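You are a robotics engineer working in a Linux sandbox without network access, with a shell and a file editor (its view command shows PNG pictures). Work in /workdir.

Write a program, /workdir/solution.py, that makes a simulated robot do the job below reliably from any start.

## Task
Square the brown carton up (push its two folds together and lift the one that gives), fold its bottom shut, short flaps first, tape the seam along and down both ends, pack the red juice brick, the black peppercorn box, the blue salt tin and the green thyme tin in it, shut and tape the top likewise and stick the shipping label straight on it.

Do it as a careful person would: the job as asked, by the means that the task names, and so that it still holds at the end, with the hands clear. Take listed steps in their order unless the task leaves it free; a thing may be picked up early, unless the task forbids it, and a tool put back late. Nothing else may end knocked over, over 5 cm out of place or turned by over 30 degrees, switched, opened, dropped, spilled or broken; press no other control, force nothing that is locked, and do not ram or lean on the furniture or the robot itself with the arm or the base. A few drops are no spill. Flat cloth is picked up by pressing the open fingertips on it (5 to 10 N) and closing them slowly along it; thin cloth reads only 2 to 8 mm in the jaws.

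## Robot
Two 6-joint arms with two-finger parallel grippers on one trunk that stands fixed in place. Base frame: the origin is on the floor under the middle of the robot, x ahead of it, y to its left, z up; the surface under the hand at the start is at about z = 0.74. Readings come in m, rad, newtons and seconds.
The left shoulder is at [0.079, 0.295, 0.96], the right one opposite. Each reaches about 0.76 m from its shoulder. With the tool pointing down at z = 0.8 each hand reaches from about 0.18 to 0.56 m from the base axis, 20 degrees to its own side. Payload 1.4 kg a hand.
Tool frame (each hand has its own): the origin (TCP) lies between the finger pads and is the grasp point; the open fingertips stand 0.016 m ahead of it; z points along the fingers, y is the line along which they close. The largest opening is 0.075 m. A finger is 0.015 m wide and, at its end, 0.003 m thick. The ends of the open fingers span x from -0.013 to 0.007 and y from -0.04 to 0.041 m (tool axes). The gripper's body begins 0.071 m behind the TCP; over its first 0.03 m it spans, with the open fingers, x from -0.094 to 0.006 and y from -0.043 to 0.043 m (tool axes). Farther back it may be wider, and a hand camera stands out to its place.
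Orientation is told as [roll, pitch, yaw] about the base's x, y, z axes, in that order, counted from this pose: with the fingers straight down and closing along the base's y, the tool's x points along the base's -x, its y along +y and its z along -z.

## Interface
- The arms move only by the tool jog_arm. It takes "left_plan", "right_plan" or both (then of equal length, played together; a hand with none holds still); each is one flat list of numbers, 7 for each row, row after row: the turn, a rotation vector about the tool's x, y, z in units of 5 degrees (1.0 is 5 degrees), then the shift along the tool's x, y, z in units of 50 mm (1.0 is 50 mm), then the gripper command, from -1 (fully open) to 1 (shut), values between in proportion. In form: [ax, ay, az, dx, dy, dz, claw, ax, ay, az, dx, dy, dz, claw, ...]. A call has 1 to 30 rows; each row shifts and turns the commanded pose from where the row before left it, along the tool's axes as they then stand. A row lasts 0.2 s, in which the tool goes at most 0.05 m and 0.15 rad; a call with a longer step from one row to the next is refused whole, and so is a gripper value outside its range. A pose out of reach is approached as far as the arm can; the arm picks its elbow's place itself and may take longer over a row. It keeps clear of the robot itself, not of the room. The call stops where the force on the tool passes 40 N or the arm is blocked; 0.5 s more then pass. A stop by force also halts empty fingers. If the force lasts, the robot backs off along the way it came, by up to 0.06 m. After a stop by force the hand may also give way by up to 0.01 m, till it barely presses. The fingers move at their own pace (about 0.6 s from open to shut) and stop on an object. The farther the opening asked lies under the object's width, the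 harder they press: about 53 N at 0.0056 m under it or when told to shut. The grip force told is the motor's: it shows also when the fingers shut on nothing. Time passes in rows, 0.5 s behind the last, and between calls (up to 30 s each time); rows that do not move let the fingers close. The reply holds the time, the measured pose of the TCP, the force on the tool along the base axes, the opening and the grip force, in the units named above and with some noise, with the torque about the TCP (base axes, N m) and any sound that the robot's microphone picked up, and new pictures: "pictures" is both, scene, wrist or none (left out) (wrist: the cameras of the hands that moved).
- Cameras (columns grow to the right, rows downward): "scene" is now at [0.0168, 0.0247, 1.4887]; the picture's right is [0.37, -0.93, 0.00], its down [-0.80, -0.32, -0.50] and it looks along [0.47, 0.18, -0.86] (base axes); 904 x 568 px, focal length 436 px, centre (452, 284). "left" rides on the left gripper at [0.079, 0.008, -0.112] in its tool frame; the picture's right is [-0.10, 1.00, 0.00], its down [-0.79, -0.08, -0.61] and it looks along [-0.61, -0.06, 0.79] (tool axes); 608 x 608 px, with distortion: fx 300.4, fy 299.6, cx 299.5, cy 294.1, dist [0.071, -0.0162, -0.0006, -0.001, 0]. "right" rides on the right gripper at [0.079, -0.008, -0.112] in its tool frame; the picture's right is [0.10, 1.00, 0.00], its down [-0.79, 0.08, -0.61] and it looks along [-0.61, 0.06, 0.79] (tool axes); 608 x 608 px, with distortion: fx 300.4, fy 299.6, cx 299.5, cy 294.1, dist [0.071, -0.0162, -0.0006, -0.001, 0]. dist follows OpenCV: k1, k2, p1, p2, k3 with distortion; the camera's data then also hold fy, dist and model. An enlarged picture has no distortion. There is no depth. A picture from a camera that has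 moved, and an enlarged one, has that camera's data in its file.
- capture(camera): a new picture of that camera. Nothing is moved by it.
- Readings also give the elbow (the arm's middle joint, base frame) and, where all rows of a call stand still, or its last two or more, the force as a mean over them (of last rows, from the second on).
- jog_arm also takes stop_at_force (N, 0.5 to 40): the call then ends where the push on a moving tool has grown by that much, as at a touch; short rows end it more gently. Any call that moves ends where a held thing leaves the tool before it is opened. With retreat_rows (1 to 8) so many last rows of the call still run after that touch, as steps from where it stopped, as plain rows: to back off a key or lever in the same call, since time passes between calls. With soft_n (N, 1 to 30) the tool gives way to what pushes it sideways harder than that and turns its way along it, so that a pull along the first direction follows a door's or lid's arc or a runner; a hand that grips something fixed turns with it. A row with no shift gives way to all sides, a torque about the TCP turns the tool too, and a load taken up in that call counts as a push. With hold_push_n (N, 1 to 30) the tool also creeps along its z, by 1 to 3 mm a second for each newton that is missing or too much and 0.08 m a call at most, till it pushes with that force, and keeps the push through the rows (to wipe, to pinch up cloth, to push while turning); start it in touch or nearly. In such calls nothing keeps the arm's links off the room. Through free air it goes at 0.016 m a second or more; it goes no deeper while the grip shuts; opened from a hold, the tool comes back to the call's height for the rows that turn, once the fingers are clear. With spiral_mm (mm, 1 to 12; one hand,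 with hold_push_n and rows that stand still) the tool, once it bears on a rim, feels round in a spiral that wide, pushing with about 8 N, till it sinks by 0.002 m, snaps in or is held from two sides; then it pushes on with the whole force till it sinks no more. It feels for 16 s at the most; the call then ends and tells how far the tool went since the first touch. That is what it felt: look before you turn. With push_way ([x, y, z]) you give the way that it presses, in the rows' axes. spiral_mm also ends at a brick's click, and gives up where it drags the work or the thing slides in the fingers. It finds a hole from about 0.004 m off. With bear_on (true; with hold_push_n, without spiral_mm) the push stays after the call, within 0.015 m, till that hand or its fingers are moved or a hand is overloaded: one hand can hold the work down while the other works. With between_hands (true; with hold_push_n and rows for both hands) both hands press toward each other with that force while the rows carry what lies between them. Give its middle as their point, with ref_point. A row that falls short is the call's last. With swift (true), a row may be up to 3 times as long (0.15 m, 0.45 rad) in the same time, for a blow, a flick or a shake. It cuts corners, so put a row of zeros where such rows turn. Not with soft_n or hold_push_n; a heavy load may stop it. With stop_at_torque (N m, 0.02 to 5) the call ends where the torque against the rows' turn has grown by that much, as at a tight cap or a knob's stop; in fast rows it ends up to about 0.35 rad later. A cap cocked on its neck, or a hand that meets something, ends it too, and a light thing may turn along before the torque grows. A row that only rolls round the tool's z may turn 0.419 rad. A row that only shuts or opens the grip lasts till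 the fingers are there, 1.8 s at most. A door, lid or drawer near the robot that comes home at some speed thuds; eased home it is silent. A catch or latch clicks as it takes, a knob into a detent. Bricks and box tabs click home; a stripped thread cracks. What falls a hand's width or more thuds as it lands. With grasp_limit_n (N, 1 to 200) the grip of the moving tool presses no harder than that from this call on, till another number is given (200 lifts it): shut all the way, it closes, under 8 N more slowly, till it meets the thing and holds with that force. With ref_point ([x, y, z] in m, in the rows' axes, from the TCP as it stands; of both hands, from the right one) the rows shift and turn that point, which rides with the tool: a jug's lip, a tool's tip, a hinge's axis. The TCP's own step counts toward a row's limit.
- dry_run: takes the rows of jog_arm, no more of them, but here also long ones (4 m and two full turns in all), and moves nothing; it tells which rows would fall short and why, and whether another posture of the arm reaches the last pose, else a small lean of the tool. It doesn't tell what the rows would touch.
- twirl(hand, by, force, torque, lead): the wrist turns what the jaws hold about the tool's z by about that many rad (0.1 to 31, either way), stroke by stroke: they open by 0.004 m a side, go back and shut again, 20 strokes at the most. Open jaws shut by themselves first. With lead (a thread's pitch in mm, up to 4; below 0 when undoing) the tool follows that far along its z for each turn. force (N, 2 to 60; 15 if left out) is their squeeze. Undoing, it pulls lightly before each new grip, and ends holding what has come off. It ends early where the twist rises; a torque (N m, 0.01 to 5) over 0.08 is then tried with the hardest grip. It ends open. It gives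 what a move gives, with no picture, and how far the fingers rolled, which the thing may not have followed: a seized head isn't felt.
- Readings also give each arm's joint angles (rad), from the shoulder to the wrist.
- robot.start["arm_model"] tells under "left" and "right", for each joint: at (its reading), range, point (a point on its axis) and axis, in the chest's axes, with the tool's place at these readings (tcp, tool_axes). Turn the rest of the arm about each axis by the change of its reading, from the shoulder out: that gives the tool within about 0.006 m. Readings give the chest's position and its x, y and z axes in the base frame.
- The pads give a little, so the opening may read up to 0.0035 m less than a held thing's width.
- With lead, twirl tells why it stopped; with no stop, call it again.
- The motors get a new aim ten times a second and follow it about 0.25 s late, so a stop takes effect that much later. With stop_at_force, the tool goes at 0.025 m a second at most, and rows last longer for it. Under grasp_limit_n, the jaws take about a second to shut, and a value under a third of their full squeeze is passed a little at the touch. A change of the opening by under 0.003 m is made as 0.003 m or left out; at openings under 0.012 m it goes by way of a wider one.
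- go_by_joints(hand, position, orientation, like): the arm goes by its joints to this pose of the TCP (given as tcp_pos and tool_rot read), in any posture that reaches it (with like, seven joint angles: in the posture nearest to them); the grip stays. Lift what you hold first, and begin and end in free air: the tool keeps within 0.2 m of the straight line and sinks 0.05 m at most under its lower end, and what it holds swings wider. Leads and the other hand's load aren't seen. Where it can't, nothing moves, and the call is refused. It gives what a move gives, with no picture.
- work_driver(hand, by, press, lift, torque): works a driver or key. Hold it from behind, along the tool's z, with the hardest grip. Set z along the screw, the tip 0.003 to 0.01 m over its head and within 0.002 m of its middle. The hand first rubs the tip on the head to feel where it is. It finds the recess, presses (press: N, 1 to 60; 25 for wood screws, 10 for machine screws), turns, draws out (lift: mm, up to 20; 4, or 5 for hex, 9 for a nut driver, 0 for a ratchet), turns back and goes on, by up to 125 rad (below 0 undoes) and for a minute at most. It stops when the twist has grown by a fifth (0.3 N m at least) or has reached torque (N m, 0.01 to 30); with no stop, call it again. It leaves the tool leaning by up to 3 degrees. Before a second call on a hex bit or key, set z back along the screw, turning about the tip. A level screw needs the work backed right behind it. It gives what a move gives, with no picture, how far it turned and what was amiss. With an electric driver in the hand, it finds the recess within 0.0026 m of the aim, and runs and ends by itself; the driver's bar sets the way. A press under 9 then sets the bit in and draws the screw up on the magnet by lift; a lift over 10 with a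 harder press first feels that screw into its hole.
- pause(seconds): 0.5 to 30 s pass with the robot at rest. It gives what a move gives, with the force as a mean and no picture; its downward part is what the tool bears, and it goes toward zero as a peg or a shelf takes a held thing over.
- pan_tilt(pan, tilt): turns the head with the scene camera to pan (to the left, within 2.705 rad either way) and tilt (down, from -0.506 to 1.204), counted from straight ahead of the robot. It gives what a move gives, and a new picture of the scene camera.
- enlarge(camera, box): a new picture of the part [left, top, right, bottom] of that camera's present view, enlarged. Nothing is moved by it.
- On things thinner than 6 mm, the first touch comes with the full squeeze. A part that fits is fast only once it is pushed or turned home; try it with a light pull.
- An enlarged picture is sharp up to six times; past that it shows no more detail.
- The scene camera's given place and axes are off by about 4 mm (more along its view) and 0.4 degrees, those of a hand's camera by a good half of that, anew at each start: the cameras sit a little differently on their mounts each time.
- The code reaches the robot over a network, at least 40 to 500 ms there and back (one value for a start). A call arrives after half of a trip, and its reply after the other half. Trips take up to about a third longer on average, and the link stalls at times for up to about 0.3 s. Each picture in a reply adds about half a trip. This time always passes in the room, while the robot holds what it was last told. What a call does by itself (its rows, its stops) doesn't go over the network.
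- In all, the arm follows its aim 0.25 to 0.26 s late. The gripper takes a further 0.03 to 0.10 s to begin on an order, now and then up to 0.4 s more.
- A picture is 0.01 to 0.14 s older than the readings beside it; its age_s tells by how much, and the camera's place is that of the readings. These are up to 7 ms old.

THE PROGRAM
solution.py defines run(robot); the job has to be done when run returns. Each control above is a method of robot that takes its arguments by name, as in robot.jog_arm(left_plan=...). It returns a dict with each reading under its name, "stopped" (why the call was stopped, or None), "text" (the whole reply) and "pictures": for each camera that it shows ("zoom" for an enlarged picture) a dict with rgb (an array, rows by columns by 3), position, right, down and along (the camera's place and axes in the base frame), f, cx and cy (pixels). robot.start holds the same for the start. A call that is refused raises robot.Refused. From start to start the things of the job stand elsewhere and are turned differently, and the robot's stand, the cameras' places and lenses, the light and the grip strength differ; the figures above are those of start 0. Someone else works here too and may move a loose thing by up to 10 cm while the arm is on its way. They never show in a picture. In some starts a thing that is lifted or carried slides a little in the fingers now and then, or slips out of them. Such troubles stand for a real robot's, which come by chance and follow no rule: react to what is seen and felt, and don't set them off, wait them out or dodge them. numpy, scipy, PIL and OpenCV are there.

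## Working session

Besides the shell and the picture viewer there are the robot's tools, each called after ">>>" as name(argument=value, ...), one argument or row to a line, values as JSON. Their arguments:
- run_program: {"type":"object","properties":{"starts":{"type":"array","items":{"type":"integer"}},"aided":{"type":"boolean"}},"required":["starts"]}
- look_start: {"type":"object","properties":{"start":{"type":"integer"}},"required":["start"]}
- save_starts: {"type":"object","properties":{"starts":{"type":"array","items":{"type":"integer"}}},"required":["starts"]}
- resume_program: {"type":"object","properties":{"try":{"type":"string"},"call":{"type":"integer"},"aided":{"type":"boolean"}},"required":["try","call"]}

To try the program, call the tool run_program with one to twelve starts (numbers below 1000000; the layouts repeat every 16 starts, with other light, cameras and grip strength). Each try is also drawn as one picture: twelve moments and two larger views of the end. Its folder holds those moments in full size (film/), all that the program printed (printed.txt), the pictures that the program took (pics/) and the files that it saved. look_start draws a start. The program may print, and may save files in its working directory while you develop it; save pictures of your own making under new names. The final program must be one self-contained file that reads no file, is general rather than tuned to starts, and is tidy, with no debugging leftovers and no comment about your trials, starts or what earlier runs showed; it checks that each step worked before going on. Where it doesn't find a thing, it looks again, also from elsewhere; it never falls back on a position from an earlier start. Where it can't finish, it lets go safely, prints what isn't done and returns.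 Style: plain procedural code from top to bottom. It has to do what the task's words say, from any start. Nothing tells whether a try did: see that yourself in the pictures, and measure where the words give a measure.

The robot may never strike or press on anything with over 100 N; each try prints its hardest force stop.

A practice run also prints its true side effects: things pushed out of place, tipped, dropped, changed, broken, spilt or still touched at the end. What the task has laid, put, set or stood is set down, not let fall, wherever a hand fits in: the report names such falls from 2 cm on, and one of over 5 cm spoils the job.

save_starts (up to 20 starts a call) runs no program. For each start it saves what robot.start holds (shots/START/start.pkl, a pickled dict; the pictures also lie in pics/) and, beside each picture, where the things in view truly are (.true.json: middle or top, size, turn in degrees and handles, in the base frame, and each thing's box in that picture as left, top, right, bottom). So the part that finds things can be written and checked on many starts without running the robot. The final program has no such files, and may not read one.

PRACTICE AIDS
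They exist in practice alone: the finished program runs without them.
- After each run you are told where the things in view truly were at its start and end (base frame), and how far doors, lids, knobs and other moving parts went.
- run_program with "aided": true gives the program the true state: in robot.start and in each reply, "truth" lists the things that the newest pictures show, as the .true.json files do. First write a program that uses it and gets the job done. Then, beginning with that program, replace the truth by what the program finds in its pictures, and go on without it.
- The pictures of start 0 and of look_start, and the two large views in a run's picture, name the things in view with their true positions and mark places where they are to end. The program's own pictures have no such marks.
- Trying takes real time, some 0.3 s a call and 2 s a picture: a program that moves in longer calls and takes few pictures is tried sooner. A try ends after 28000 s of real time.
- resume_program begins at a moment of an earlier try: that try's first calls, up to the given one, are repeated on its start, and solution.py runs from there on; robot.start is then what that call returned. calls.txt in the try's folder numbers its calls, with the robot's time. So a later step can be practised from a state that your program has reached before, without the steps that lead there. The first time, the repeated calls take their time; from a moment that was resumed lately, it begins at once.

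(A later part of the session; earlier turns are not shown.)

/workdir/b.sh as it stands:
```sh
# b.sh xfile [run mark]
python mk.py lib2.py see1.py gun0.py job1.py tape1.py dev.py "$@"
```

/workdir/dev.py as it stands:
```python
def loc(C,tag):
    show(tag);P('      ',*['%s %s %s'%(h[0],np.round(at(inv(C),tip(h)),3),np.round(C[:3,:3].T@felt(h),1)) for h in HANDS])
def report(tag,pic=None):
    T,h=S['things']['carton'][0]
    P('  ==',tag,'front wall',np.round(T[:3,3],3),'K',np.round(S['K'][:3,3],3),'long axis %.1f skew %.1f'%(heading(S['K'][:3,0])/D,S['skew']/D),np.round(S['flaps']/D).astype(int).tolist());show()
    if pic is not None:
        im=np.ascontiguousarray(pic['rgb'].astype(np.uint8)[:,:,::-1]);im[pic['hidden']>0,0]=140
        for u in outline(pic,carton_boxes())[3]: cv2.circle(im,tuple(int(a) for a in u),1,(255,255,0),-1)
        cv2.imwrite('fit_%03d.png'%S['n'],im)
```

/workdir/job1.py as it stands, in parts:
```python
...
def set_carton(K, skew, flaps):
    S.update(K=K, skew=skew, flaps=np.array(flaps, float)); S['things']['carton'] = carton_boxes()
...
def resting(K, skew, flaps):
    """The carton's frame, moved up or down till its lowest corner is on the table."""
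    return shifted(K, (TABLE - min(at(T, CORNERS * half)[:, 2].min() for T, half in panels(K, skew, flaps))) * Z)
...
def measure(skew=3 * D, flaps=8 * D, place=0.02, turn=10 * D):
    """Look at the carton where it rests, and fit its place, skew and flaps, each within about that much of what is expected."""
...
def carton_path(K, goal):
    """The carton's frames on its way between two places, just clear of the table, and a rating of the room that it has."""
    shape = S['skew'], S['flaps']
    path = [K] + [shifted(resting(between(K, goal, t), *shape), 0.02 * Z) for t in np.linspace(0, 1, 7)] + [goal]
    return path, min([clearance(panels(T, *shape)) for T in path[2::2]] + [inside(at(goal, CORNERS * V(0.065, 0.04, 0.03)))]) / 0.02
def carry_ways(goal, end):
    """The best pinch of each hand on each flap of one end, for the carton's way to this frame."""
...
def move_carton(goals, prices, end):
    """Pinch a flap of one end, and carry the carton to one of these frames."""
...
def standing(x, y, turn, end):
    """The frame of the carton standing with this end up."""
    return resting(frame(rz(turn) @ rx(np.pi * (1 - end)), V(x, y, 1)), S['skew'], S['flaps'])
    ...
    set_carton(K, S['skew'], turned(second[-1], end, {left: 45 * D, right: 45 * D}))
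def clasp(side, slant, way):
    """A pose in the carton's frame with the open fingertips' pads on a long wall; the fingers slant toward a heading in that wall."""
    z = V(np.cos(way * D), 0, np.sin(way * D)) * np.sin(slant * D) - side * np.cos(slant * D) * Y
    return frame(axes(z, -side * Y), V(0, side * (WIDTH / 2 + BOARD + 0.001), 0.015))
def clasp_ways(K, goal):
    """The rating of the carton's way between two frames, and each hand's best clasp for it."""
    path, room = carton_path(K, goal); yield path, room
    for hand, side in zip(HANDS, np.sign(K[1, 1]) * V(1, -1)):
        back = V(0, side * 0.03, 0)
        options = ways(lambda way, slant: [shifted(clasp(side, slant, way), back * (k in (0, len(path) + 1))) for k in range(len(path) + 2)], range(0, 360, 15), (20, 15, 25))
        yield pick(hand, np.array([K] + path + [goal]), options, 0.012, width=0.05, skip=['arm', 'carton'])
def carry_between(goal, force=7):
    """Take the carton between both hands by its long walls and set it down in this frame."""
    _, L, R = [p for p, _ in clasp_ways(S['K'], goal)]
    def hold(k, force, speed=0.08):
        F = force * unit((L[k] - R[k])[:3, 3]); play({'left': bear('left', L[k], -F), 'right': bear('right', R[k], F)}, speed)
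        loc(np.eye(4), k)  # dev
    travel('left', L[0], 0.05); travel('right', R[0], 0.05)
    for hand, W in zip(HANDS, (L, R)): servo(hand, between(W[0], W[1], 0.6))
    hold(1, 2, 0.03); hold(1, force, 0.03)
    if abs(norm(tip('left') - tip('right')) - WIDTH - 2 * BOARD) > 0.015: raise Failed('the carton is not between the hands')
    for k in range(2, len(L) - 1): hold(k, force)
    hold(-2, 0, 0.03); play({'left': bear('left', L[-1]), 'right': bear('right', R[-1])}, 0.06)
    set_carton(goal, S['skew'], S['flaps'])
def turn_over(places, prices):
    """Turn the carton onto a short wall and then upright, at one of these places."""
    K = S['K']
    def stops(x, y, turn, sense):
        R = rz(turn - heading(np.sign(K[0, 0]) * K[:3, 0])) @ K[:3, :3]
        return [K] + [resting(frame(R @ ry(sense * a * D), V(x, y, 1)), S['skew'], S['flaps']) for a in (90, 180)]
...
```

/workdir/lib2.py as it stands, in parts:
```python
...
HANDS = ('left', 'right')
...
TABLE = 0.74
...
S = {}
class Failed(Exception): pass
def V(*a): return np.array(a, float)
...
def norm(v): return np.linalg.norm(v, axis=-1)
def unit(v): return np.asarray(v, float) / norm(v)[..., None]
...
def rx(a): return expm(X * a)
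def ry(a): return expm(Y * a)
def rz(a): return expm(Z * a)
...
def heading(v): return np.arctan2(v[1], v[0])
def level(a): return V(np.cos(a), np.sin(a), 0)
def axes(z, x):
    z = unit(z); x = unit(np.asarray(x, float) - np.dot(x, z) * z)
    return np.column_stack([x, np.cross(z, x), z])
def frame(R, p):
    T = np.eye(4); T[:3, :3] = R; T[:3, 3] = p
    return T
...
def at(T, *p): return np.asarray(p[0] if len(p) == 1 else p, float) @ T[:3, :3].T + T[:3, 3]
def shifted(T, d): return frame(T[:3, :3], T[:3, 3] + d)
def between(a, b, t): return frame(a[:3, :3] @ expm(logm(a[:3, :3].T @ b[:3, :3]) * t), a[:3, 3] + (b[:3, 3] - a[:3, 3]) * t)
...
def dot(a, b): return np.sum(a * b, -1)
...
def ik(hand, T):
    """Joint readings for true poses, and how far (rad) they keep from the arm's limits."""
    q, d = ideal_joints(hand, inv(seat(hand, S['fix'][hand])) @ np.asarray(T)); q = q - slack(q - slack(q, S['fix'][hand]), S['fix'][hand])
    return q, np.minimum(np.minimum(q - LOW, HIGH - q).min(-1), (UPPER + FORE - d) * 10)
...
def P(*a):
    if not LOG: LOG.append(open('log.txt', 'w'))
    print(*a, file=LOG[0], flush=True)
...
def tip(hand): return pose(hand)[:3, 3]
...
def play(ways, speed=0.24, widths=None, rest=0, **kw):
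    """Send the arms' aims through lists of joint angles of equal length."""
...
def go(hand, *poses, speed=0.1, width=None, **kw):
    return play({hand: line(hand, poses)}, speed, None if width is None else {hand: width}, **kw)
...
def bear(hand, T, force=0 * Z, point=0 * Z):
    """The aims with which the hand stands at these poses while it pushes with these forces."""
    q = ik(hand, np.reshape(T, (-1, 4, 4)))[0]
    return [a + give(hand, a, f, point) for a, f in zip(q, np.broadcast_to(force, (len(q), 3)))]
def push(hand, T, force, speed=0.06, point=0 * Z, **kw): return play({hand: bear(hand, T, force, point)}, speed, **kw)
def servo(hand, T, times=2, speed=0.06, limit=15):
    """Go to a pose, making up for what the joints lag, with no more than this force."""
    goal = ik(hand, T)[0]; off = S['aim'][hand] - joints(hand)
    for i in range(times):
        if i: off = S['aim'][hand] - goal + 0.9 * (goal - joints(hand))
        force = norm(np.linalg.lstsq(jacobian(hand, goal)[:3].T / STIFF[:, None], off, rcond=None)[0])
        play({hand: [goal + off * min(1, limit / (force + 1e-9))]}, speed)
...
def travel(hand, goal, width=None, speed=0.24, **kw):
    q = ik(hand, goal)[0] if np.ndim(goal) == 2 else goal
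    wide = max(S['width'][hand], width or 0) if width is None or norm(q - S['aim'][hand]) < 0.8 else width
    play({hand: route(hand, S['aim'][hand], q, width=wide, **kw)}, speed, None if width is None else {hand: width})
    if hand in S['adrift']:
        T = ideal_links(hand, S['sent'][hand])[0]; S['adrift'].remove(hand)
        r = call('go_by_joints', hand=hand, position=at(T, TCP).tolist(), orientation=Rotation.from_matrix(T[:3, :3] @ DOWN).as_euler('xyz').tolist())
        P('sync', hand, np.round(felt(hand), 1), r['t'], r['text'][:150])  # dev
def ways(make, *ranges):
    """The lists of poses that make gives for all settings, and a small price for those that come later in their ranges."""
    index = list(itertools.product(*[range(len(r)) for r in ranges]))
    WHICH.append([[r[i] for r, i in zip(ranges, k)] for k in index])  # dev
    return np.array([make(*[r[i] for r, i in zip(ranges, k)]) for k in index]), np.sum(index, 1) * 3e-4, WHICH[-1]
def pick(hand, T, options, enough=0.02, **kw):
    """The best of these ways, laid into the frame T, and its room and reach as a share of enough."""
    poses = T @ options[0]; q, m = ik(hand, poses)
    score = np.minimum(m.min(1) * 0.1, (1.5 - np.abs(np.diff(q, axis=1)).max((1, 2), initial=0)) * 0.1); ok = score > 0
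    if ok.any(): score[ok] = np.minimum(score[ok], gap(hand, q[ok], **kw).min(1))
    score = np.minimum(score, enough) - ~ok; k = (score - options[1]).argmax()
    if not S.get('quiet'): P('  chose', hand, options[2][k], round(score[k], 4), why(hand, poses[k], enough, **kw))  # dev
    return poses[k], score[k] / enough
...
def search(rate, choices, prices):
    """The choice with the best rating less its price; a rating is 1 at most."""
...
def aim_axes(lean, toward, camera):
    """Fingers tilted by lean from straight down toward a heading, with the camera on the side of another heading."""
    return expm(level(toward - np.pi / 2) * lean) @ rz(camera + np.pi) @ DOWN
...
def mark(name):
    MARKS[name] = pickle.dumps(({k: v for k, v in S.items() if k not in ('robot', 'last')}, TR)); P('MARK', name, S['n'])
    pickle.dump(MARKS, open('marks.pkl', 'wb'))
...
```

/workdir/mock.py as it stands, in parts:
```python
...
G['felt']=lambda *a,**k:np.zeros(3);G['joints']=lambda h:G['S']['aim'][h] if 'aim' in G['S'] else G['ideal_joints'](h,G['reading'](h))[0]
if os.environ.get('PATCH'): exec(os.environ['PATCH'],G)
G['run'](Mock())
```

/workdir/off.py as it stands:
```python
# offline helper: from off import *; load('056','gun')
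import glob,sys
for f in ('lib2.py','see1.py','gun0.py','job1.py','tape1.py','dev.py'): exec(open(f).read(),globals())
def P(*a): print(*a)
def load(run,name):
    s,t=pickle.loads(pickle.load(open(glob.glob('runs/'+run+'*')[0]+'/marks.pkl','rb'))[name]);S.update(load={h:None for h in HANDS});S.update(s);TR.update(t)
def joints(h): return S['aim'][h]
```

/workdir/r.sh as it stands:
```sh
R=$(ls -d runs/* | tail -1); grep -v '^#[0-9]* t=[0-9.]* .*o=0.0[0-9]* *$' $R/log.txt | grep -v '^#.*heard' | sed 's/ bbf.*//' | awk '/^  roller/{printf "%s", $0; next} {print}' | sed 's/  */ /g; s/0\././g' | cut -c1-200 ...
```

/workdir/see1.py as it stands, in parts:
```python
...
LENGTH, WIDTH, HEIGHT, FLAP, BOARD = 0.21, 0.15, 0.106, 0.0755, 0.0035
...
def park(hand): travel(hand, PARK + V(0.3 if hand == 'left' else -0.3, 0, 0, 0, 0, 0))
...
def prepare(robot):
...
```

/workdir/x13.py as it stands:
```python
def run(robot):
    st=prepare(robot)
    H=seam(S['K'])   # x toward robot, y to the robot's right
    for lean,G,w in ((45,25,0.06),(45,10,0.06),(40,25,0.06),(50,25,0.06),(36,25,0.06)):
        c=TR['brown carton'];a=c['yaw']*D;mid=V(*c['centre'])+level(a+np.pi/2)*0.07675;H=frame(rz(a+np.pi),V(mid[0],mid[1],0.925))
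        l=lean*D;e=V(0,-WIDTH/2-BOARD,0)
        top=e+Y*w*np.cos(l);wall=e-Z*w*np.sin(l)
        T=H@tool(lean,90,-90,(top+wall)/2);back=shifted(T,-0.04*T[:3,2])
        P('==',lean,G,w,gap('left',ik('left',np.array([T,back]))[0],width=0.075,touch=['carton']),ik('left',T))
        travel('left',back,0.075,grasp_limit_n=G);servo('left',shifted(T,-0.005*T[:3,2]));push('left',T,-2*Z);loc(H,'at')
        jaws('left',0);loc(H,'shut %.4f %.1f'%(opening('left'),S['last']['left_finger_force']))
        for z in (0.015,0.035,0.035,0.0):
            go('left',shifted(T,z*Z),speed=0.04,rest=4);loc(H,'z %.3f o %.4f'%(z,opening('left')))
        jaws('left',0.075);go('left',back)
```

>>> resume_program(
  try="062_start6",
  call=303,
  aided=true,
)

```text
start 6: the program crashed; ended at 477 s after 0 calls; force stops 0; side effects: none; picture: runs/064_start6/film.png
truly, at the start (base frame, m): brown carton middle [0.505, 0.1, 0.742], turned -90.0 degrees; red juice brick middle [0.398, 0.269, 0.758], turned 2.0 degrees; brown carton inside top [0.458, 0.1, 0.818], turned -90.0 degrees; black peppercorn box middle [0.41, 0.37, 0.755], turned 0.0 degrees; blue salt tin middle [0.594, 0.443, 0.76], turned -133.0 degrees; green thyme tin middle [0.488, 0.39, 0.759], turned -179.0 degrees; shipping label middle [0.65, 0.3, 0.815], turned -90.0 degrees; brown carton back bottom flap middle [0.414, -0.05, 0.751], turned to 0.0 degrees (shut 90.0, open 0.0); brown carton front bottom flap middle [0.414, 0.1, 0.742], turned to 0.0 degrees (shut 90.0, open 0.0); brown carton left bottom flap middle [0.418, 0.13, 0.748], turned to 0.0 degrees (shut 90.0, open 0.0); brown carton right bottom flap middle [0.418, -0.08, 0.744], turned to -0.0 degrees (shut 90.0, open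 0.0); brown carton back wall middle [0.505, -0.05, 0.751], turned to 178.0 degrees (shut 90.0, open 0.0); brown carton left wall middle [0.505, 0.13, 0.748], turned to 2.0 degrees (shut 90.0, open 0.0); brown carton back top flap middle [0.596, -0.05, 0.751], turned to 0.0 degrees (shut 90.0, open 0.0); brown carton left top flap middle [0.592, 0.13, 0.748], turned to 0.0 degrees (shut 90.0, open 0.0); brown carton front top flap middle [0.596, 0.1, 0.742], turned to 0.0 degrees (shut 90.0, open 0.0)
truly, at the end (base frame, m): brown carton middle [0.383, -0.078, 0.869], turned -19.0 degrees; red juice brick middle [0.398, 0.269, 0.758], turned 2.0 degrees; brown carton inside top [0.408, -0.005, 0.916], turned -19.0 degrees; black peppercorn box middle [0.41, 0.37, 0.755], turned 0.0 degrees; blue salt tin middle [0.594, 0.443, 0.76], turned -133.0 degrees; green thyme tin middle [0.488, 0.39, 0.759], turned -179.0 degrees; shipping label middle [0.65, 0.3, 0.815], turned -90.0 degrees; purple shallot pot middle [0.4, -0.47, 0.76], turned 90.0 degrees; brown carton front bottom flap middle [0.395, -0.042, 0.922], turned to 90.3 degrees (shut 90.0, open 0.0); blue thyme pot middle [0.475, -0.47, 0.76], turned 90.0 degrees; green chives pot middle [0.4, -0.545, 0.76], turned 90.0 degrees; brown carton left bottom flap middle [0.346, 0.015, 0.918], turned to 90.0 degrees (shut 90.0, open 0.0); brown carton back bottom flap middle [0.427, 0.029, 0.922], turned to 90.3 degrees (shut 90.0, open 0.0)
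truly, parts that move: brown carton back bottom flap turns from 90 (shut) to 0 (open) degrees: 0 at the start, 0 to 90.3 on the way, 90.3 at the end; brown carton front bottom flap turns from 90 (shut) to 0 (open) degrees: 0 at the start, 0 to 90.3 on the way, 90.3 at the end; brown carton left bottom flap turns from 90 (shut) to 0 (open) degrees: 0 at the start, 0 to 90 on the way, 90 at the end; brown carton right bottom flap turns from 90 (shut) to 0 (open) degrees: -0 at the start, -0 to -0 on the way, -0 at the end; brown carton back wall turns from 90 (shut) to 0 (open) degrees: 178 at the start, 178 to 178 on the way, 178 at the end; brown carton left wall turns from 90 (shut) to 0 (open) degrees: 2 at the start, 2 to 2 on the way, 2 at the end; brown carton back top flap turns from 90 (shut) to 0 (open) degrees: 0 at the start, 0 to 0 on the way, 0 at the end; brown carton left top flap turns from 90 (shut) to 0 (open) degrees: 0 at the start, 0 to 0 on the way, 0 at the end
Traceback (most recent call last):
  File "solution.py", line 844, in run
    travel('left',back,0.075,grasp_limit_n=G);servo('left',shifted(T,-0.005*T[:3,2]));push('left',T,-2*Z);loc(H,'at')
    ~~~~~~^^^^^^^^^^^^^^^^^^^^^^^^^^^^^^^^^^^
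  File "solution.py", line 244, in travel
    play({hand: route(hand, S['aim'][hand], q, width=wide, **kw)}, speed, None if width is None else {hand: width})
                ~~~~~^^^^^^^^^^^^^^^^^^^^^^^^^^^^^^^^^^^^^^^^^^^
  File "solution.py", line 219, in route
    ends = gap(hand, np.array([a, b]), **kw); rng = S['rng']
TypeError: gap() got an unexpected keyword argument 'grasp_limit_n'
```

```bash
cd /workdir && sh r.sh | sed 's/ r \[.*//' | tail -70
```

```text
== 45 25 .06 [.0382 .068 ] (array([-.2997, .9352, .913 , 1.3713, -.7957, .0088]), np.float64(.1636565709512261))
  File "solution.py", line 219, in route
    ends = gap(hand, np.array([a, b]), **kw); rng = S['rng']
TypeError: gap() got an unexpected keyword argument 'grasp_limit_n'
```

```bash
cd /workdir && sed -i "s/travel('left',back,0.075,grasp_limit_n=G)/travel('left',back,0.075)/; s/jaws('left',0);loc/jaws('left',0,grasp_limit_n=G);loc/" x13.py && sh b.sh x13.py 062 taped && python mock.py 6 && grep == log.txt | cut -c1-200
```

```text
runs/062_start6 call 303
== 45 25 0.06 [0.0382 0.068 ] (array([-0.2997,  0.9352,  0.913 ,  1.3713, -0.7957,  0.0088]), np.float64(0.1636565709512261))
== 45 10 0.06 [0.0268 0.0273] (array([-0.3247,  1.4101,  0.2394,  2.3017, -0.2376,  1.3028]), np.float64(-2.834284112548817))
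== 40 25 0.06 [0.0251 0.037 ] (array([-0.3305,  1.3852,  0.2393,  2.2385, -0.2201,  1.2794]), np.float64(-2.6888343281622626))
== 50 25 0.06 [0.0223 0.0183] (array([-0.3194,  1.4354,  0.2394,  2.365 , -0.253 ,  1.3272]), np.float64(-2.97181705851865))
== 36 25 0.06 [0.0239 0.0401] (array([-0.3355,  1.3658,  0.2393,  2.1882, -0.2046,  1.2613]), np.float64(-2.567265233189734))
```

>>> resume_program(
  try="062_start6",
  call=303,
  aided=true,
)

```text
start 6: the program ran to its end; ended at 591 s after 64 calls; force stops 0; side effects: none; picture: runs/065_start6/film.png
truly, at the start (base frame, m): brown carton middle [0.505, 0.1, 0.742], turned -90.0 degrees; red juice brick middle [0.398, 0.269, 0.758], turned 2.0 degrees; brown carton inside top [0.458, 0.1, 0.818], turned -90.0 degrees; black peppercorn box middle [0.41, 0.37, 0.755], turned 0.0 degrees; blue salt tin middle [0.594, 0.443, 0.76], turned -133.0 degrees; green thyme tin middle [0.488, 0.39, 0.759], turned -179.0 degrees; shipping label middle [0.65, 0.3, 0.815], turned -90.0 degrees; brown carton back bottom flap middle [0.414, -0.05, 0.751], turned to 0.0 degrees (shut 90.0, open 0.0); brown carton front bottom flap middle [0.414, 0.1, 0.742], turned to 0.0 degrees (shut 90.0, open 0.0); brown carton left bottom flap middle [0.418, 0.13, 0.748], turned to 0.0 degrees (shut 90.0, open 0.0); brown carton right bottom flap middle [0.418, -0.08, 0.744], turned to -0.0 degrees (shut 90.0, open 0.0); brown carton back wall middle [0.505, -0.05, 0.751], turned to 178.0 degrees (shut 90.0, open 0.0); brown carton left wall middle [0.505, 0.13, 0.748], turned to 2.0 degrees (shut 90.0, open 0.0); brown carton back top flap middle [0.596, -0.05, 0.751], turned to 0.0 degrees (shut 90.0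, open 0.0); brown carton left top flap middle [0.592, 0.13, 0.748], turned to 0.0 degrees (shut 90.0, open 0.0); brown carton front top flap middle [0.596, 0.1, 0.742], turned to 0.0 degrees (shut 90.0, open 0.0)
truly, at the end (base frame, m): brown carton middle [0.328, -0.263, 0.869], turned -15.0 degrees; red juice brick middle [0.398, 0.269, 0.758], turned 2.0 degrees; brown carton inside top [0.348, -0.189, 0.916], turned -15.0 degrees; black peppercorn box middle [0.41, 0.37, 0.755], turned 0.0 degrees; blue salt tin middle [0.594, 0.443, 0.76], turned -133.0 degrees; green thyme tin middle [0.488, 0.39, 0.759], turned -179.0 degrees; shipping label middle [0.65, 0.3, 0.815], turned -90.0 degrees; brown carton back wall middle [0.375, -0.117, 0.869], turned to 92.6 degrees (shut 90.0, open 0.0); brown carton back bottom flap middle [0.365, -0.153, 0.922], turned to 90.2 degrees (shut 90.0, open 0.0); brown carton left bottom flap middle [0.285, -0.173, 0.918], turned to 89.9 degrees (shut 90.0, open 0.0); brown carton right bottom flap middle [0.418, -0.207, 0.918], turned to 89.9 degrees (shut 90.0, open 0.0); brown carton front bottom flap middle [0.338, -0.226, 0.922], turned to 90.2 degrees (shut 90.0, open 0.0); brown carton back top flap middle [0.375, -0.116, 0.778], turned to -1.1 degrees (shut 90.0, open 0.0); brown carton left wall middle [0.249, -0.161, 0.869], turned to 87.4 degrees (shut 90.0, open 0.0); brown carton right wall middle [0.455, -0.218, 0.869], turned to 87.4 degrees (shut 90.0, open 0.0); brown carton left top flap middle [0.249, -0.161, 0.782], turned to 0.0 degrees (shut 90.0, open 0.0)
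truly, parts that move: brown carton back bottom flap turns from 90 (shut) to 0 (open) degrees: 0 at the start, 0 to 90.3 on the way, 90.2 at the end; brown carton front bottom flap turns from 90 (shut) to 0 (open) degrees: 0 at the start, 0 to 90.3 on the way, 90.2 at the end; brown carton left bottom flap turns from 90 (shut) to 0 (open) degrees: 0 at the start, 0 to 90 on the way, 89.9 at the end; brown carton right bottom flap turns from 90 (shut) to 0 (open) degrees: -0 at the start, -0 to 90 on the way, 89.9 at the end; brown carton back wall turns from 90 (shut) to 0 (open) degrees: 178 at the start, 92.6 to 178 on the way, 92.6 at the end; brown carton left wall turns from 90 (shut) to 0 (open) degrees: 2 at the start, 2 to 87.4 on the way, 87.4 at the end; brown carton back top flap turns from 90 (shut) to 0 (open) degrees: 0 at the start, -3 to 0.2 on the way, -1.1 at the end; brown carton left top flap turns from 90 (shut) to 0 (open) degrees: 0 at the start, 0 to 0 on the way, 0 at the end
```

```bash
cd /workdir && sh r.sh | sed 's/ r \[.*//' | tail -70
```

```text
 l [-.001 -.058 -.006] [-. -. -.4]
 T z .035 o .0000 ([.363, -.139, .869], -18.0, 90)
 l [ . -.058 .007] [ .4 -1.2 .9]
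 T z .035 o .0000 ([.363, -.139, .869], -18.0, 90)
 l [ . -.058 .007] [ .3 -1.2 .9]
 T z .000 o .0000 ([.363, -.139, .869], -18.0, 90)
 l [-.001 -.059 -.018] [-.3 1.1 -1. ]
== 40 25 .06 [-.0065 .0155] (array([-.4802, .8731, .9785, 1.1977, -.6991, -.2517]), np.float64(.3373401334344168))
sync left [-.3 -.6 -.4] 523.1 t: 523.1
left_tcp_pos: [.4109, .0141, .9564]
left_tool_rot: [-.698, .058, -.298]
left_ft_force: [-3.5, 1.2, .2]
left_moment: [.06, -.03, -.0
 T at ([.36, -.149, .869], -18.0, 90)
 l [-.001 -.06 -.021] [-.3 1.1 -2. ]
#334 t=531.6 l p=[ .4026 -.0213 .9108] F=[-.7 -1. -3.3] o=.0000 stopped in row 1 (left hand): the held thing left the tool; the commanded pose is now the measured one
!! stopped in row 1 (left hand): the held thing left the tool; the commanded pose is now the measured one
 ft [-.1, -.1, 2.5] [-.4, .1, .1]
 T shut .0000 .0 ([.349, -.179, .869], -17.0, 90)
 l [-.001 -.06 -.02 ] [ .3 1.3 -2.1]
 T z .015 o .0000 ([.349, -.179, .869], -17.0, 90)
 l [-.001 -.059 -.006] [.2 .5 . ]
 T z .035 o .0000 ([.349, -.179, .869], -17.0, 90)
 l [-. -.059 .011] [.2 . .7]
 T z .035 o .0000 ([.349, -.179, .869], -17.0, 90)
 l [-. -.059 .011] [ .3 -.1 .7]
 T z .000 o .0000 ([.349, -.179, .869], -17.0, 90)
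 l [-.001 -.059 -.016] [-.3 1.5 -1. ]
== 50 25 .06 [-.0121 -.005 ] (array([-.5075, .8324, 1.1624, .9463, -.8598, -.3587]), np.float64(.5403658128368677))
sync left [ .1 -1.5 -.5] 546.5 t: 546.5
left_tcp_pos: [.4014, -.0119, .9466]
left_tool_rot: [-.869, .066, -.279]
left_ft_force: [-3.1, .6, 1.1]
left_moment: [.06, .01, .01
 T at ([.347, -.186, .869], -17.0, 90)
 l [-.001 -.064 -.028] [ .1 1.1 -1.5]
#347 t=554.6 l p=[ .3899 -.0533 .9056] F=[-.7 -1.3 -3. ] o=.0000 stopped in row 1 (left hand): the held thing left the tool; the commanded pose is now the measured one
!! stopped in row 1 (left hand): the held thing left the tool; the commanded pose is now the measured one
 ft [.0, .9, 1.9] [.5, 1.1, .0]
 T shut .0000 .1 ([.341, -.209, .869], -17.0, 90)
 l [-.001 -.063 -.024] [ .6 1. -1.9]
 T z .015 o .0000 ([.341, -.209, .869], -17.0, 90)
 l [ .001 -.062 -.016] [ .5 -.6 1.3]
 T z .035 o .0000 ([.341, -.209, .869], -17.0, 90)
 l [ . -.062 -.001] [ .5 -1.4 2. ]
 T z .035 o .0000 ([.341, -.209, .869], -17.0, 90)
 l [ . -.062 -.001] [ .4 -1.4 2. ]
 T z .000 o .0000 ([.341, -.209, .869], -17.0, 90)
 l [-.001 -.062 -.02 ] [-. 1.6 -.5]
== 36 25 .06 [-.0088 .0233] (array([-.645 , .9027, .8924, 1.1364, -.5948, -.479 ]), np.float64(.2730792515150493))
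sync left [-.4 -.4 -1.3] 569.4 t: 569.4
left_tcp_pos: [.3862, -.0556, .9615]
left_tool_rot: [-.637, .053, -.258]
left_ft_force: [-3.2, 2.2, -.4]
left_moment: [-.06, -.02, -
 T at ([.339, -.218, .869], -16.0, 90)
 l [-.001 -.059 -.023] [-.4 .8 -1.5]
#360 t=578.4 l p=[ .3775 -.0906 .9066] F=[ .1 -.5 -2.3] o=.0000 stopped in row 1 (left hand): the held thing left the tool; the commanded pose is now the measured one
!! stopped in row 1 (left hand): the held thing left the tool; the commanded pose is now the measured one
 ft [-.4, 1.5, 1.1] [-.3, .4, .1]
 T shut .0000 19.8 ([.331, -.25, .869], -16.0, 90)
 l [-.003 -.058 -.02 ] [-.1 1. -1.9]
 T z .015 o .0000 ([.331, -.25, .869], -16.0, 90)
 l [-.001 -.058 -.01 ] [ .1 -.2 1.1]
 T z .035 o .0000 ([.331, -.25, .869], -16.0, 90)
 l [-.002 -.057 .014] [.3 .3 .4]
 T z .035 o .0000 ([.331, -.25, .869], -16.0, 90)
 l [-.002 -.057 .015] [.2 .3 .4]
 T z .000 o .0000 ([.331, -.25, .869], -16.0, 90)
 l [-.001 -.057 -.019] [-.2 .9 . ]
```

```bash
cd /workdir && sed -i 's/V(0, side \* (WIDTH \/ 2 + BOARD + 0.001), 0.015))/V(0, side * (WIDTH \/ 2 + BOARD + 0.001), 0.028))/; s/options, 0.012, width=0.05, skip=\[.arm., .carton.\])/options, 0.012, width=0.035, skip=["arm", "carton"])/' job1.py && cat > t9.py <<'E'
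from off import *
load('062','taped');S['quiet']=True
K0=S['K']
for x in (0.34,0.37,0.40,0.43,0.46):
 for y,yaw in ((0,0),(0,-8),(-0.04,0)):
  for sense in (1,-1):
    R = rz(yaw*D - heading(np.sign(K0[0, 0]) * K0[:3, 0])) @ K0[:3, :3]
    w=[resting(frame(R @ ry(sense * a * D), V(x,y, 1)), S['skew'], S['flaps']) for a in (0, 90, 180)]
    r=np.round([r for a, b in zip(w, w[1:]) for _, r in clasp_ways(a, b)],2)
    S['K']=w[1];p=max(v[0] for v in carry_ways(standing(0.43,0,163*D,1),1));p2=max(v[0] for v in carry_ways(standing(0.43,0,-17*D,1),1))
    print(x,y,yaw,sense,'open end',np.round(w[1][:3,2]),r,'pinch',round(p,2),round(p2,2))
E
python t9.py
```

```text
0.34 0 0 1 open end [-1. -0. -0.] [-1.    1.    1.   -2.75 -0.29  1.  ] pinch 0.51 0.53
0.34 0 0 -1 open end [ 1.  0. -0.] [-1.    0.97  1.   -2.75  0.28  0.72] pinch -93.39 -84.29
0.34 0 -8 1 open end [-1.  0. -0.] [ -1.26   1.   -85.29  -3.    -0.14 -85.14] pinch 0.46 0.45
0.34 0 -8 -1 open end [ 1. -0. -0.] [ -1.26   1.   -84.47  -3.     0.68 -84.42] pinch -93.09 -0.58
0.34 -0.04 0 1 open end [-1. -0. -0.] [ -1.   -84.95   1.    -2.75 -84.62   1.  ] pinch 0.51 0.22
0.34 -0.04 0 -1 open end [ 1.  0. -0.] [ -1.   -84.26   1.    -2.75 -84.14   1.  ] pinch -92.18 -0.58
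0.37 0 0 1 open end [-1. -0. -0.] [ 0.5   0.92  1.   -1.25 -0.35 -0.36] pinch 0.51 0.65
0.37 0 0 -1 open end [ 1.  0. -0.] [ 0.5   0.94  1.   -1.25 -0.1   0.2 ] pinch -92.7 -84.9
0.37 0 -8 1 open end [-1.  0. -0.] [  0.24   1.   -85.03  -1.5    0.28 -84.79] pinch 0.46 0.46
0.37 0 -8 -1 open end [ 1. -0. -0.] [  0.24   1.   -84.21  -1.5    0.76 -84.11] pinch -92.58 -85.19
0.37 -0.04 0 1 open end [-1. -0. -0.] [  0.5  -84.41   1.    -1.25 -84.19   0.65] pinch 0.51 -0.06
0.37 -0.04 0 -1 open end [ 1.  0. -0.] [  0.5  -83.92   1.    -1.25 -83.77   1.  ] pinch -92.83 -85.17
0.4 0 0 1 open end [-1. -0. -0.] [ 2.    0.95  1.    0.25 -0.13 -0.73] pinch 0.9 0.4
0.4 0 0 -1 open end [ 1.  0. -0.] [2.   1.   0.55 0.25 0.15 1.  ] pinch -93.29 -83.83
0.4 0 -8 1 open end [-1.  0. -0.] [  1.74   1.   -84.71   0.     0.56 -84.52] pinch -0.14 0.9
0.4 0 -8 -1 open end [ 1. -0. -0.] [  1.74   0.97 -83.99   0.     1.   -83.92] pinch -93.64 -84.23
0.4 -0.04 0 1 open end [-1. -0. -0.] [  2.   -84.03   1.     0.25 -83.81  -0.19] pinch 0.9 -0.91
0.4 -0.04 0 -1 open end [ 1.  0. -0.] [  2.   -83.55   0.82   0.25 -83.45   1.  ] pinch -92.17 -85.3
0.43 0 0 1 open end [-1. -0. -0.] [ 3.5   1.    1.    1.75  0.2  -1.08] pinch 0.9 0.24
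0.43 0 0 -1 open end [ 1.  0. -0.] [2.5  1.   0.28 1.75 1.   0.1 ] pinch -93.9 -5.97
0.43 0 -8 1 open end [-1.  0. -0.] [  3.24   1.   -84.44   1.5    0.93 -84.2 ] pinch -0.14 0.9
0.43 0 -8 -1 open end [ 1. -0. -0.] [  2.07   1.   -83.9    1.5    0.29 -83.73] pinch -93.98 -5.11
0.43 -0.04 0 1 open end [-1. -0. -0.] [  2.5  -83.65   0.65   1.68 -83.42  -0.6 ] pinch 0.9 -0.91
0.43 -0.04 0 -1 open end [ 1.  0. -0.] [ 0.92  0.03  0.02  0.66  0.13 -0.21] pinch -92.64 -84.6
0.46 0 0 1 open end [-1. -0. -0.] [ 3.08  1.   -0.33  2.29  0.78 -1.23] pinch 0.9 0.22
0.46 0 0 -1 open end [ 1.  0. -0.] [ 2.35  1.   -0.8   2.29  0.56 -0.95] pinch -93.98 -84.12
0.46 0 -8 1 open end [-1.  0. -0.] [  3.12   1.   -84.29   1.81   0.05 -84.02] pinch 0.41 0.9
0.46 0 -8 -1 open end [ 1. -0. -0.] [  1.5    1.   -83.73   1.54   0.64 -83.6 ] pinch -93.98 -5.13
0.46 -0.04 0 1 open end [-1. -0. -0.] [  1.96 -83.37  -0.72   0.44   0.19  -1.3 ] pinch 0.9 -0.24
0.46 -0.04 0 -1 open end [ 1.  0. -0.] [ 0.44  0.3  -0.98  0.38  0.4  -1.72] pinch -93.28 -85.3
```

```bash
cd /workdir && python - <<'E'
s=open('job1.py').read()
i=s.index('def clasp(side')
s=s[:i]+'''def clasp(side, slant, way):
    """A pose in the carton's frame with the open fingertips' pads on a long wall; the fingers slant toward a heading in that wall."""
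    z = V(np.cos(way * D), 0, np.sin(way * D)) * np.sin(slant * D) - side * np.cos(slant * D) * Y
    return frame(axes(z, -side * Y), V(0, side * (WIDTH / 2 + BOARD + 0.001), 0.015))
def tipping_ways(x, y, turn):
    """The carton's way to this place, and on over its far end; and each hand's best clasp for that."""
    K = S['K']; ahead = np.sign(K[0, 0]); square = frame(rz(turn - heading(ahead * K[:3, 0])) @ K[:3, :3], V(x, y, K[2, 3]))
    path, room = carton_path(square, resting(square @ frame(ry(ahead * 90 * D), 0 * Z), S['skew'], S['flaps'])); yield path[-1], room
    for hand, side in zip(HANDS, np.sign(K[1, 1]) * V(1, -1)):
        def way(heading, slant):
            T = clasp(side, slant, heading); back = shifted(T, side * 0.035 * Y); W = [G @ T for G in path]
            return [frame(W[0][:3, :3], at(K, p[:3, 3])) for p in (back, T)] + W + [path[-1] @ back]
        yield pick(hand, np.eye(4), ways(way, range(0, 360, 10), (20, 15, 25)), 0.012, width=0.045, skip=['arm', 'carton'])
def tip_over():
    """Take the carton between both hands by its long walls, and lay it on its far end."""
    K = S['K']; places = list(itertools.product(np.arange(0.34, 0.5, 0.02), (0, 0.015, -0.015), V(2, 0, 4, -2, 6) * D))
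    spot, rating = search(lambda p: (r for _, r in tipping_ways(*p)), places, [norm(V(x - 0.41, y)) + abs(t - 2 * D) for x, y, t in places])
    goal, L, R = [p for p, _ in tipping_ways(*spot)]
    def hold(k, force, speed=0.08):
        F = force * unit((L[k] - R[k])[:3, 3]); play({'left': bear('left', L[k], -F), 'right': bear('right', R[k], F)}, speed)
        loc(np.eye(4), k)  # dev
    travel('left', L[0], 0.045); travel('right', R[0], 0.045)
    for hand, W in zip(HANDS, (L, R)): servo(hand, between(W[0], W[1], 0.5))
    hold(1, 5, 0.03); hold(2, 6, 0.04); hold(2, 9)
    if abs(norm(tip('left') - tip('right')) - WIDTH - 2 * BOARD) > 0.015: raise Failed('the carton is not between the hands')
    for k in range(3, len(L) - 1): hold(k, 9)
    hold(-2, 0, 0.03); play({'left': bear('left', L[-1]), 'right': bear('right', R[-1])}, 0.06)
    set_carton(goal, S['skew'], S['flaps'])
'''
open('job1.py','w').write(s)
E
cat > x12.py <<'E'
def run(robot):
    st=prepare(robot)
    if st=='taped':
        tip_over();park('left');park('right');measure(1*D,8*D);mark('tipped');st='tipped'
    if st=='tipped':
        c=list(itertools.product((0.43,0.46),(0,0.02,-0.02),(163,155,-17,-25)))
        park(move_carton([standing(x,y,t*D,1) for x,y,t in c],[abs(x-0.43)+abs(y)+0.003*((163-t)%180) for x,y,t in c],1));measure(1*D,8*D);mark('upright')
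E
sed -i "s/^if os.environ.get('PATCH')/if os.environ.get('NOFAIL','1')=='1':\n    import re as _re;exec(_re.sub(r'(?m)^( +)if (?!r\\\\[).*: raise Failed.*$',r'\\\\1pass',src),G);G['fit_outline']=lambda pics,shape,x,*a,**k:(x,1,None,None);G['felt']=lambda *a,**k:np.zeros(3);G['joints']=lambda h:G['S']['aim'][h] if 'aim' in G['S'] else G['ideal_joints'](h,G['reading'](h))[0]\nif os.environ.get('PATCH')/" mock.py
sh b.sh x12.py 062 taped && python mock.py 6 && grep -E 'chose|search|UNRE' log.txt | cut -c1-200
```

```text
runs/062_start6 call 303
  search 0.99 price 0.02
  chose left [50, 25] 0.0119 {'reach': ((0.12), 1, [-0.1, 1.0, 1.5, 1.1, -1.2, -1.9])}
  chose right [70, 20] 0.012 {}
  search -5.86 price 0.00
  chose left [-1, -15, 0.05, 1] -1.066 {'reach': ((-0.66), 0, [-0.7, 1.2, 0.2, 1.6, 0.2, -0.7]), 'plate': ((-0.057), 10), 'carton': ((-0.019), 1)}
  chose right [-1, 0, 0.05, 1] -1.0562 {'reach': ((-0.56), 0, [0.4, 1.2, 0.2, 1.7, 0.1, 0.4]), 'carton': ((-0.016), 2)}
  chose left [1, -15, 0.05, 1] -1.0664 {'reach': ((-0.66), 10, [-0.2, 2.0, 0.2, -2.2, -1.3, 1.5]), 'table': ((-0.036), 1), 'plate': ((-0.01), 9), 'red juice brick': ((-0.011), 0), 'carton': ((-0.018),
  chose right [-1, 0, 0.05, 1] -0.0691 {'reach': ((0.01), 0, [0.2, 1.7, 1.0, -1.5, 1.4, 1.9]), 'table': ((-0.069), 0), 'carton': ((-0.01), 6), 'gun': ((-0.047), 0)}
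  chose left [1, 0, 0.05, -1] -1.0516 {'reach': ((-0.52), 0, [-0.4, 1.2, 0.2, 1.8, -0.0, -0.4]), 'carton': ((-0.014), 2)}
  chose right [1, 0, 0.05, 1] -1.0885 {'reach': ((-0.88), 8, [1.1, 1.0, 1.7, -1.0, -1.4, -2.9]), 'carton': ((-0.018), 2)}
  chose left [-1, 15, 0.05, 1] -1.1047 {'reach': ((-1.05), 0, [-0.1, 1.5, 0.2, 2.6, -1.5, 1.1]), 'table': ((-0.007), 0), 'plate': ((-0.007), 0), 'mast': ((-0.007), 0), 'red juice brick': ((-0.007), 0)
  chose right [1, 0, 0.05, -1] -1.0224 {'reach': ((-0.22), 10, [0.5, 0.5, 2.8, -1.8, 0.9, 0.0]), 'carton': ((-0.007), 9)}
```

```bash
cd /workdir && sed -i 's/ry(ahead \* 90 \* D)/ry(-ahead * 90 * D)/' job1.py && sh b.sh x12.py 062 taped && python mock.py 6 && grep -E 'chose|search|UNRE|move' log.txt | grep -v ' -1\.' | cut -c1-200
```

```text
runs/062_start6 call 303
  search 1 price 0.01
  chose left [140, 25] 0.012 {}
  chose right [150, 25] 0.012 {}
  search 0.9 price 0.00
  chose left [1, 45, 0.025, -1] 0.012 {}
  chose right [1, 45, 0, 1] -0.0004 {'carton': ((-0.0), 4)}
  chose right [1, 90, 0, -1] 0.012 {}
  chose left [-1, 45, 0, 1] 0.0002 {'reach': ((0.0), 2, [-1.1, -0.1, 2.3, 0.6, 0.7, 2.1]), 'carton': ((0.004), 1)}
  chose right [-1, 45, 0, -1] -0.0019 {'carton': ((-0.002), 5)}
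move left 8 [0.43  0.    0.795] 163.0 0.9
```

>>> resume_program(
  try="062_start6",
  call=303,
  aided=true,
)

```text
start 6: the program ran to its end; ended at 552 s after 43 calls; force stops 0; side effects: none; picture: runs/066_start6/film.png
truly, at the start (base frame, m): brown carton middle [0.505, 0.1, 0.742], turned -90.0 degrees; red juice brick middle [0.398, 0.269, 0.758], turned 2.0 degrees; brown carton inside top [0.458, 0.1, 0.818], turned -90.0 degrees; black peppercorn box middle [0.41, 0.37, 0.755], turned 0.0 degrees; blue salt tin middle [0.594, 0.443, 0.76], turned -133.0 degrees; green thyme tin middle [0.488, 0.39, 0.759], turned -179.0 degrees; shipping label middle [0.65, 0.3, 0.815], turned -90.0 degrees; brown carton back bottom flap middle [0.414, -0.05, 0.751], turned to 0.0 degrees (shut 90.0, open 0.0); brown carton front bottom flap middle [0.414, 0.1, 0.742], turned to 0.0 degrees (shut 90.0, open 0.0); brown carton left bottom flap middle [0.418, 0.13, 0.748], turned to 0.0 degrees (shut 90.0, open 0.0); brown carton right bottom flap middle [0.418, -0.08, 0.744], turned to -0.0 degrees (shut 90.0, open 0.0); brown carton back wall middle [0.505, -0.05, 0.751], turned to 178.0 degrees (shut 90.0, open 0.0); brown carton left wall middle [0.505, 0.13, 0.748], turned to 2.0 degrees (shut 90.0, open 0.0); brown carton back top flap middle [0.596, -0.05, 0.751], turned to 0.0 degrees (shut 90.0, open 0.0); brown carton left top flap middle [0.592, 0.13, 0.748], turned to 0.0 degrees (shut 90.0, open 0.0); brown carton front top flap middle [0.596, 0.1, 0.742], turned to 0.0 degrees (shut 90.0, open 0.0)
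truly, at the end (base frame, m): brown carton middle [0.398, -0.081, 0.869], turned 2.0 degrees; red juice brick middle [0.398, 0.269, 0.758], turned 2.0 degrees; brown carton inside top [0.395, -0.004, 0.916], turned 2.0 degrees; black peppercorn box middle [0.41, 0.37, 0.755], turned 0.0 degrees; blue salt tin middle [0.594, 0.443, 0.76], turned -133.0 degrees; green thyme tin middle [0.488, 0.39, 0.759], turned -179.0 degrees; shipping label middle [0.65, 0.3, 0.815], turned -90.0 degrees; brown carton front bottom flap middle [0.396, -0.043, 0.922], turned to 90.3 degrees (shut 90.0, open 0.0); purple shallot pot middle [0.4, -0.47, 0.76], turned 90.0 degrees; brown carton back bottom flap middle [0.4, 0.035, 0.922], turned to 90.2 degrees (shut 90.0, open 0.0); brown carton back wall middle [0.399, 0.073, 0.869], turned to 92.6 degrees (shut 90.0, open 0.0); brown carton left bottom flap middle [0.33, -0.008, 0.918], turned to 90.0 degrees (shut 90.0, open 0.0); blue thyme pot middle [0.475, -0.47, 0.76], turned 90.0 degrees; green chives pot middle [0.4, -0.545, 0.76], turned 90.0 degrees
truly, parts that move: brown carton back bottom flap turns from 90 (shut) to 0 (open) degrees: 0 at the start, 0 to 90.3 on the way, 90.2 at the end; brown carton front bottom flap turns from 90 (shut) to 0 (open) degrees: 0 at the start, 0 to 90.3 on the way, 90.3 at the end; brown carton left bottom flap turns from 90 (shut) to 0 (open) degrees: 0 at the start, 0 to 90 on the way, 90 at the end; brown carton right bottom flap turns from 90 (shut) to 0 (open) degrees: -0 at the start, -0 to 90 on the way, 90 at the end; brown carton back wall turns from 90 (shut) to 0 (open) degrees: 178 at the start, 92.6 to 178 on the way, 92.6 at the end; brown carton left wall turns from 90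 (shut) to 0 (open) degrees: 2 at the start, 2 to 87.4 on the way, 87.4 at the end; brown carton back top flap turns from 90 (shut) to 0 (open) degrees: 0 at the start, 0 to 0.3 on the way, 0.3 at the end; brown carton left top flap turns from 90 (shut) to 0 (open) degrees: 0 at the start, 0 to 0 on the way, 0 at the end
```

```bash
cd /workdir && sh r.sh | grep -v ' -1\.[0-9]* {' | tail -70
```

```text
 search 1 price .01
 chose left [140, 25] .012 {}
 chose right [150, 25] .012 {}
 T 1 ([.391, -.084, .875], -15.0, 92)
 l [.434 .071 .852] [ .5 -7.8 -.3] r [ .394 -.088 .86 ] [ 1.8 9.2 -1.9]
 T 2 ([.419, -.08, .869], 2.0, 90)
 l [.417 .077 .852] [-1.1 -3.9 -.9] r [ .423 -.082 .854] [ .3 8.1 -.3]
 T 2 ([.419, -.08, .869], 2.0, 90)
 l [.416 .077 .853] [-.9 -6.8 -.8] r [ .422 -.081 .854] [ .1 1.4 -.2]
 T 3 ([.421, -.08, .883], 4.0, 88)
 l [.414 .077 .87 ] [-.7 -7. -.6] r [ .425 -.081 .868] [-.7 9. -.7]
 T 4 ([.398, -.08, .869], 2.0, 90)
 l [.41 .077 .891] [-1.1 -6.5 . ] r [ .418 -.081 .889] [-1.2 8.4 -.1]
 T 5 ([.398, -.08, .869], 2.0, 90)
 l [.405 .078 .903] [-1.1 -6.4 .7] r [ .414 -.08 .902] [-2.2 7. -.2]
 T 6 ([.398, -.08, .869], 2.0, 90)
 l [.402 .078 .911] [-1.2 -6.5 .5] r [ .411 -.081 .908] [-1.8 7.4 .9]
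 T 7 ([.398, -.079, .869], 2.0, 90)
 l [.401 .079 .91 ] [-.3 -8.2 .7] r [ .409 -.08 .913] [-.8 8.9 . ]
 T 8 ([.398, -.079, .869], 2.0, 90)
 l [.398 .078 .896] [-.3 -8. .9] r [ .407 -.081 .896] [-.3 9.4 .4]
 T 9 ([.398, -.079, .869], 2.0, 90)
 l [.399 .078 .872] [-.1 -8.3 .8] r [ .407 -.08 .872] [-.8 8.9 .6]
 T 10 ([.398, -.079, .869], 2.0, 90)
 l [.4 .078 .855] [-.1 -8.4 .7] r [ .407 -.08 .853] [. 9.7 .1]
 T -2 ([.398, -.079, .869], 2.0, 90)
 l [.4 .08 .852] [-.5 -.1 .9] r [ .408 -.082 .851] [.5 1.5 .2]
 == measured .44 front wall [ .423 -.082 .854] K [ .421 -.006 .852] long axis -114.6 skew 88.7 [[90, 89, 79, 90], [3, -1, -1, 0]]
 T ([.398, -.079, .869], 2.0, 90)
MARK tipped 326
 search .9 price .00
 chose left [1, 45, .025, -1] .0098 {'reach': ((.1), 2, [-1.3, .5, 1.7, .7, .7, 2.0])}
 chose right [1, 45, 0, 1] -.0007 {'carton': ((-.001), 4)}
 chose right [1, 90, 0, -1] .012 {'reach': ((.12), 10, [.9, .5, 1.1, 1.4, .1, -.4])}
 chose right [-1, 45, 0, -1] -.0016 {'carton': ((-.002), 5)}
move right 9 [.43 . .809] 163.0 .8969026430113494
 T pinched ([.398, -.079, .869], 2.0, 90)
 l [.317 .383 1.15 ] [-1. .1 .7] r [.325 .046 .958] [ .2 -.1 -.3]
 T carry ([.398, -.079, .869], 2.0, 90)
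 l [.317 .383 1.15 ] [-.9 .1 .7] r [.325 .045 .972] [-1.3 -.7 .1]
 T carry ([.398, -.079, .869], 2.0, 90)
 l [.317 .383 1.15 ] [-.9 .1 .7] r [.313 .048 .986] [-2.7 -1.6 -.1]
 T carry ([.398, -.079, .869], 2.0, 90)
 l [.317 .383 1.15 ] [-.9 .1 .6] r [.302 .037 .98 ] [-2.8 -3.5 1.6]
 T carry ([.398, -.079, .869], 2.0, 90)
 l [.317 .383 1.15 ] [-.9 .1 .6] r [.296 .023 .973] [-.9 -1.2 .4]
 T carry ([.398, -.079, .869], 2.0, 90)
 l [.317 .383 1.15 ] [-.9 .1 .6] r [.294 .005 .953] [-.5 -.8 .7]
 T carry ([.398, -.079, .869], 2.0, 90)
 l [.317 .383 1.15 ] [-.9 .1 .6] r [ .303 -.01 .932] [-. -.5 -.1]
 T carry ([.398, -.079, .869], 2.0, 90)
 l [.317 .383 1.15 ] [-.9 .1 .6] r [ .313 -.021 .926] [ .3 -.3 -.9]
 T down ([.395, -.082, .87], 2.0, 90)
 l [.317 .383 1.151] [-.7 .2 .4] r [ .309 -.023 .919] [ 2.2 -.9 -2.7]
 == measured .26 front wall [.449 .08 .809] K [.452 .004 .809] long axis -178.2 skew 89.7 [[90, 88, 82, 90], [6, -1, -2, 0]]
 T ([.398, -.081, .869], 2.0, 90)
MARK upright 346
```

```bash
cd /workdir && cat > x13.py <<'E'
def run(robot):
    st=prepare(robot)
    w=0.045;h='right';p=V(0.40,-0.25,TABLE)
    for lx in (0,5,10,16,24):
      row=[]
      for ly in (-24,-14,-7,0,10,18,25,32):
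        # lean about tool y (ly>0: camera side leads), then about tool x
        R=aim_axes(0,0,np.pi)@ry(-ly*D)@rx(lx*D)
        R=rz(60*D)@R
        low=np.sign(-R[2,1]) if lx else 0
        T=frame(R,p-R[:,1]*low*w/2+0.001*Z);pt=Y*low*w/2
        if ik(h,T)[1]<0.03: row.append('   --');continue
        travel(h,shifted(T,0.012*Z),w,skip=['table']);push(h,T,-7*Z,point=pt);a=tip(h)
        d=level(20*D)
        push(h,T,-7*Z+4.5*d,point=pt);b=tip(h);push(h,T,-7*Z-4.5*d,point=pt);c=tip(h);push(h,T,0*Z);go(h,shifted(T,0.02*Z))
        row.append('%5.1f'%(1e3*dot(b-c,d)))
        if lx==0:P('check',ly,R[2,0])
      P('ROW',lx,' '.join(row))
E
sh b.sh x13.py 062 taped && python mock.py 6 && grep -E 'ROW|check' log.txt | cut -c1-200
```

```text
runs/062_start6 call 303
check -24 0.4067366430758002
check -14 0.24192189559966773
check -7 0.12186934340514748
check 0 0.0
check 10 -0.17364817766693033
check 18 -0.3090169943749474
check 25 -0.42261826174069944
check 32 -0.5299192642332049
ROW 0  67.0  76.0  81.1  84.6  86.7  85.6  82.5  77.6
ROW 5  67.1  76.1  81.0  84.4  86.1  84.7  81.3  76.1
ROW 10  67.9  76.7  81.5  84.9  86.7  85.3  81.9  76.6
ROW 16  67.9  76.3  81.0  84.4  86.4  85.2  82.0  76.8
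ROW 24  66.2  74.1  78.6  81.9  84.1  83.4  80.7  76.1
```

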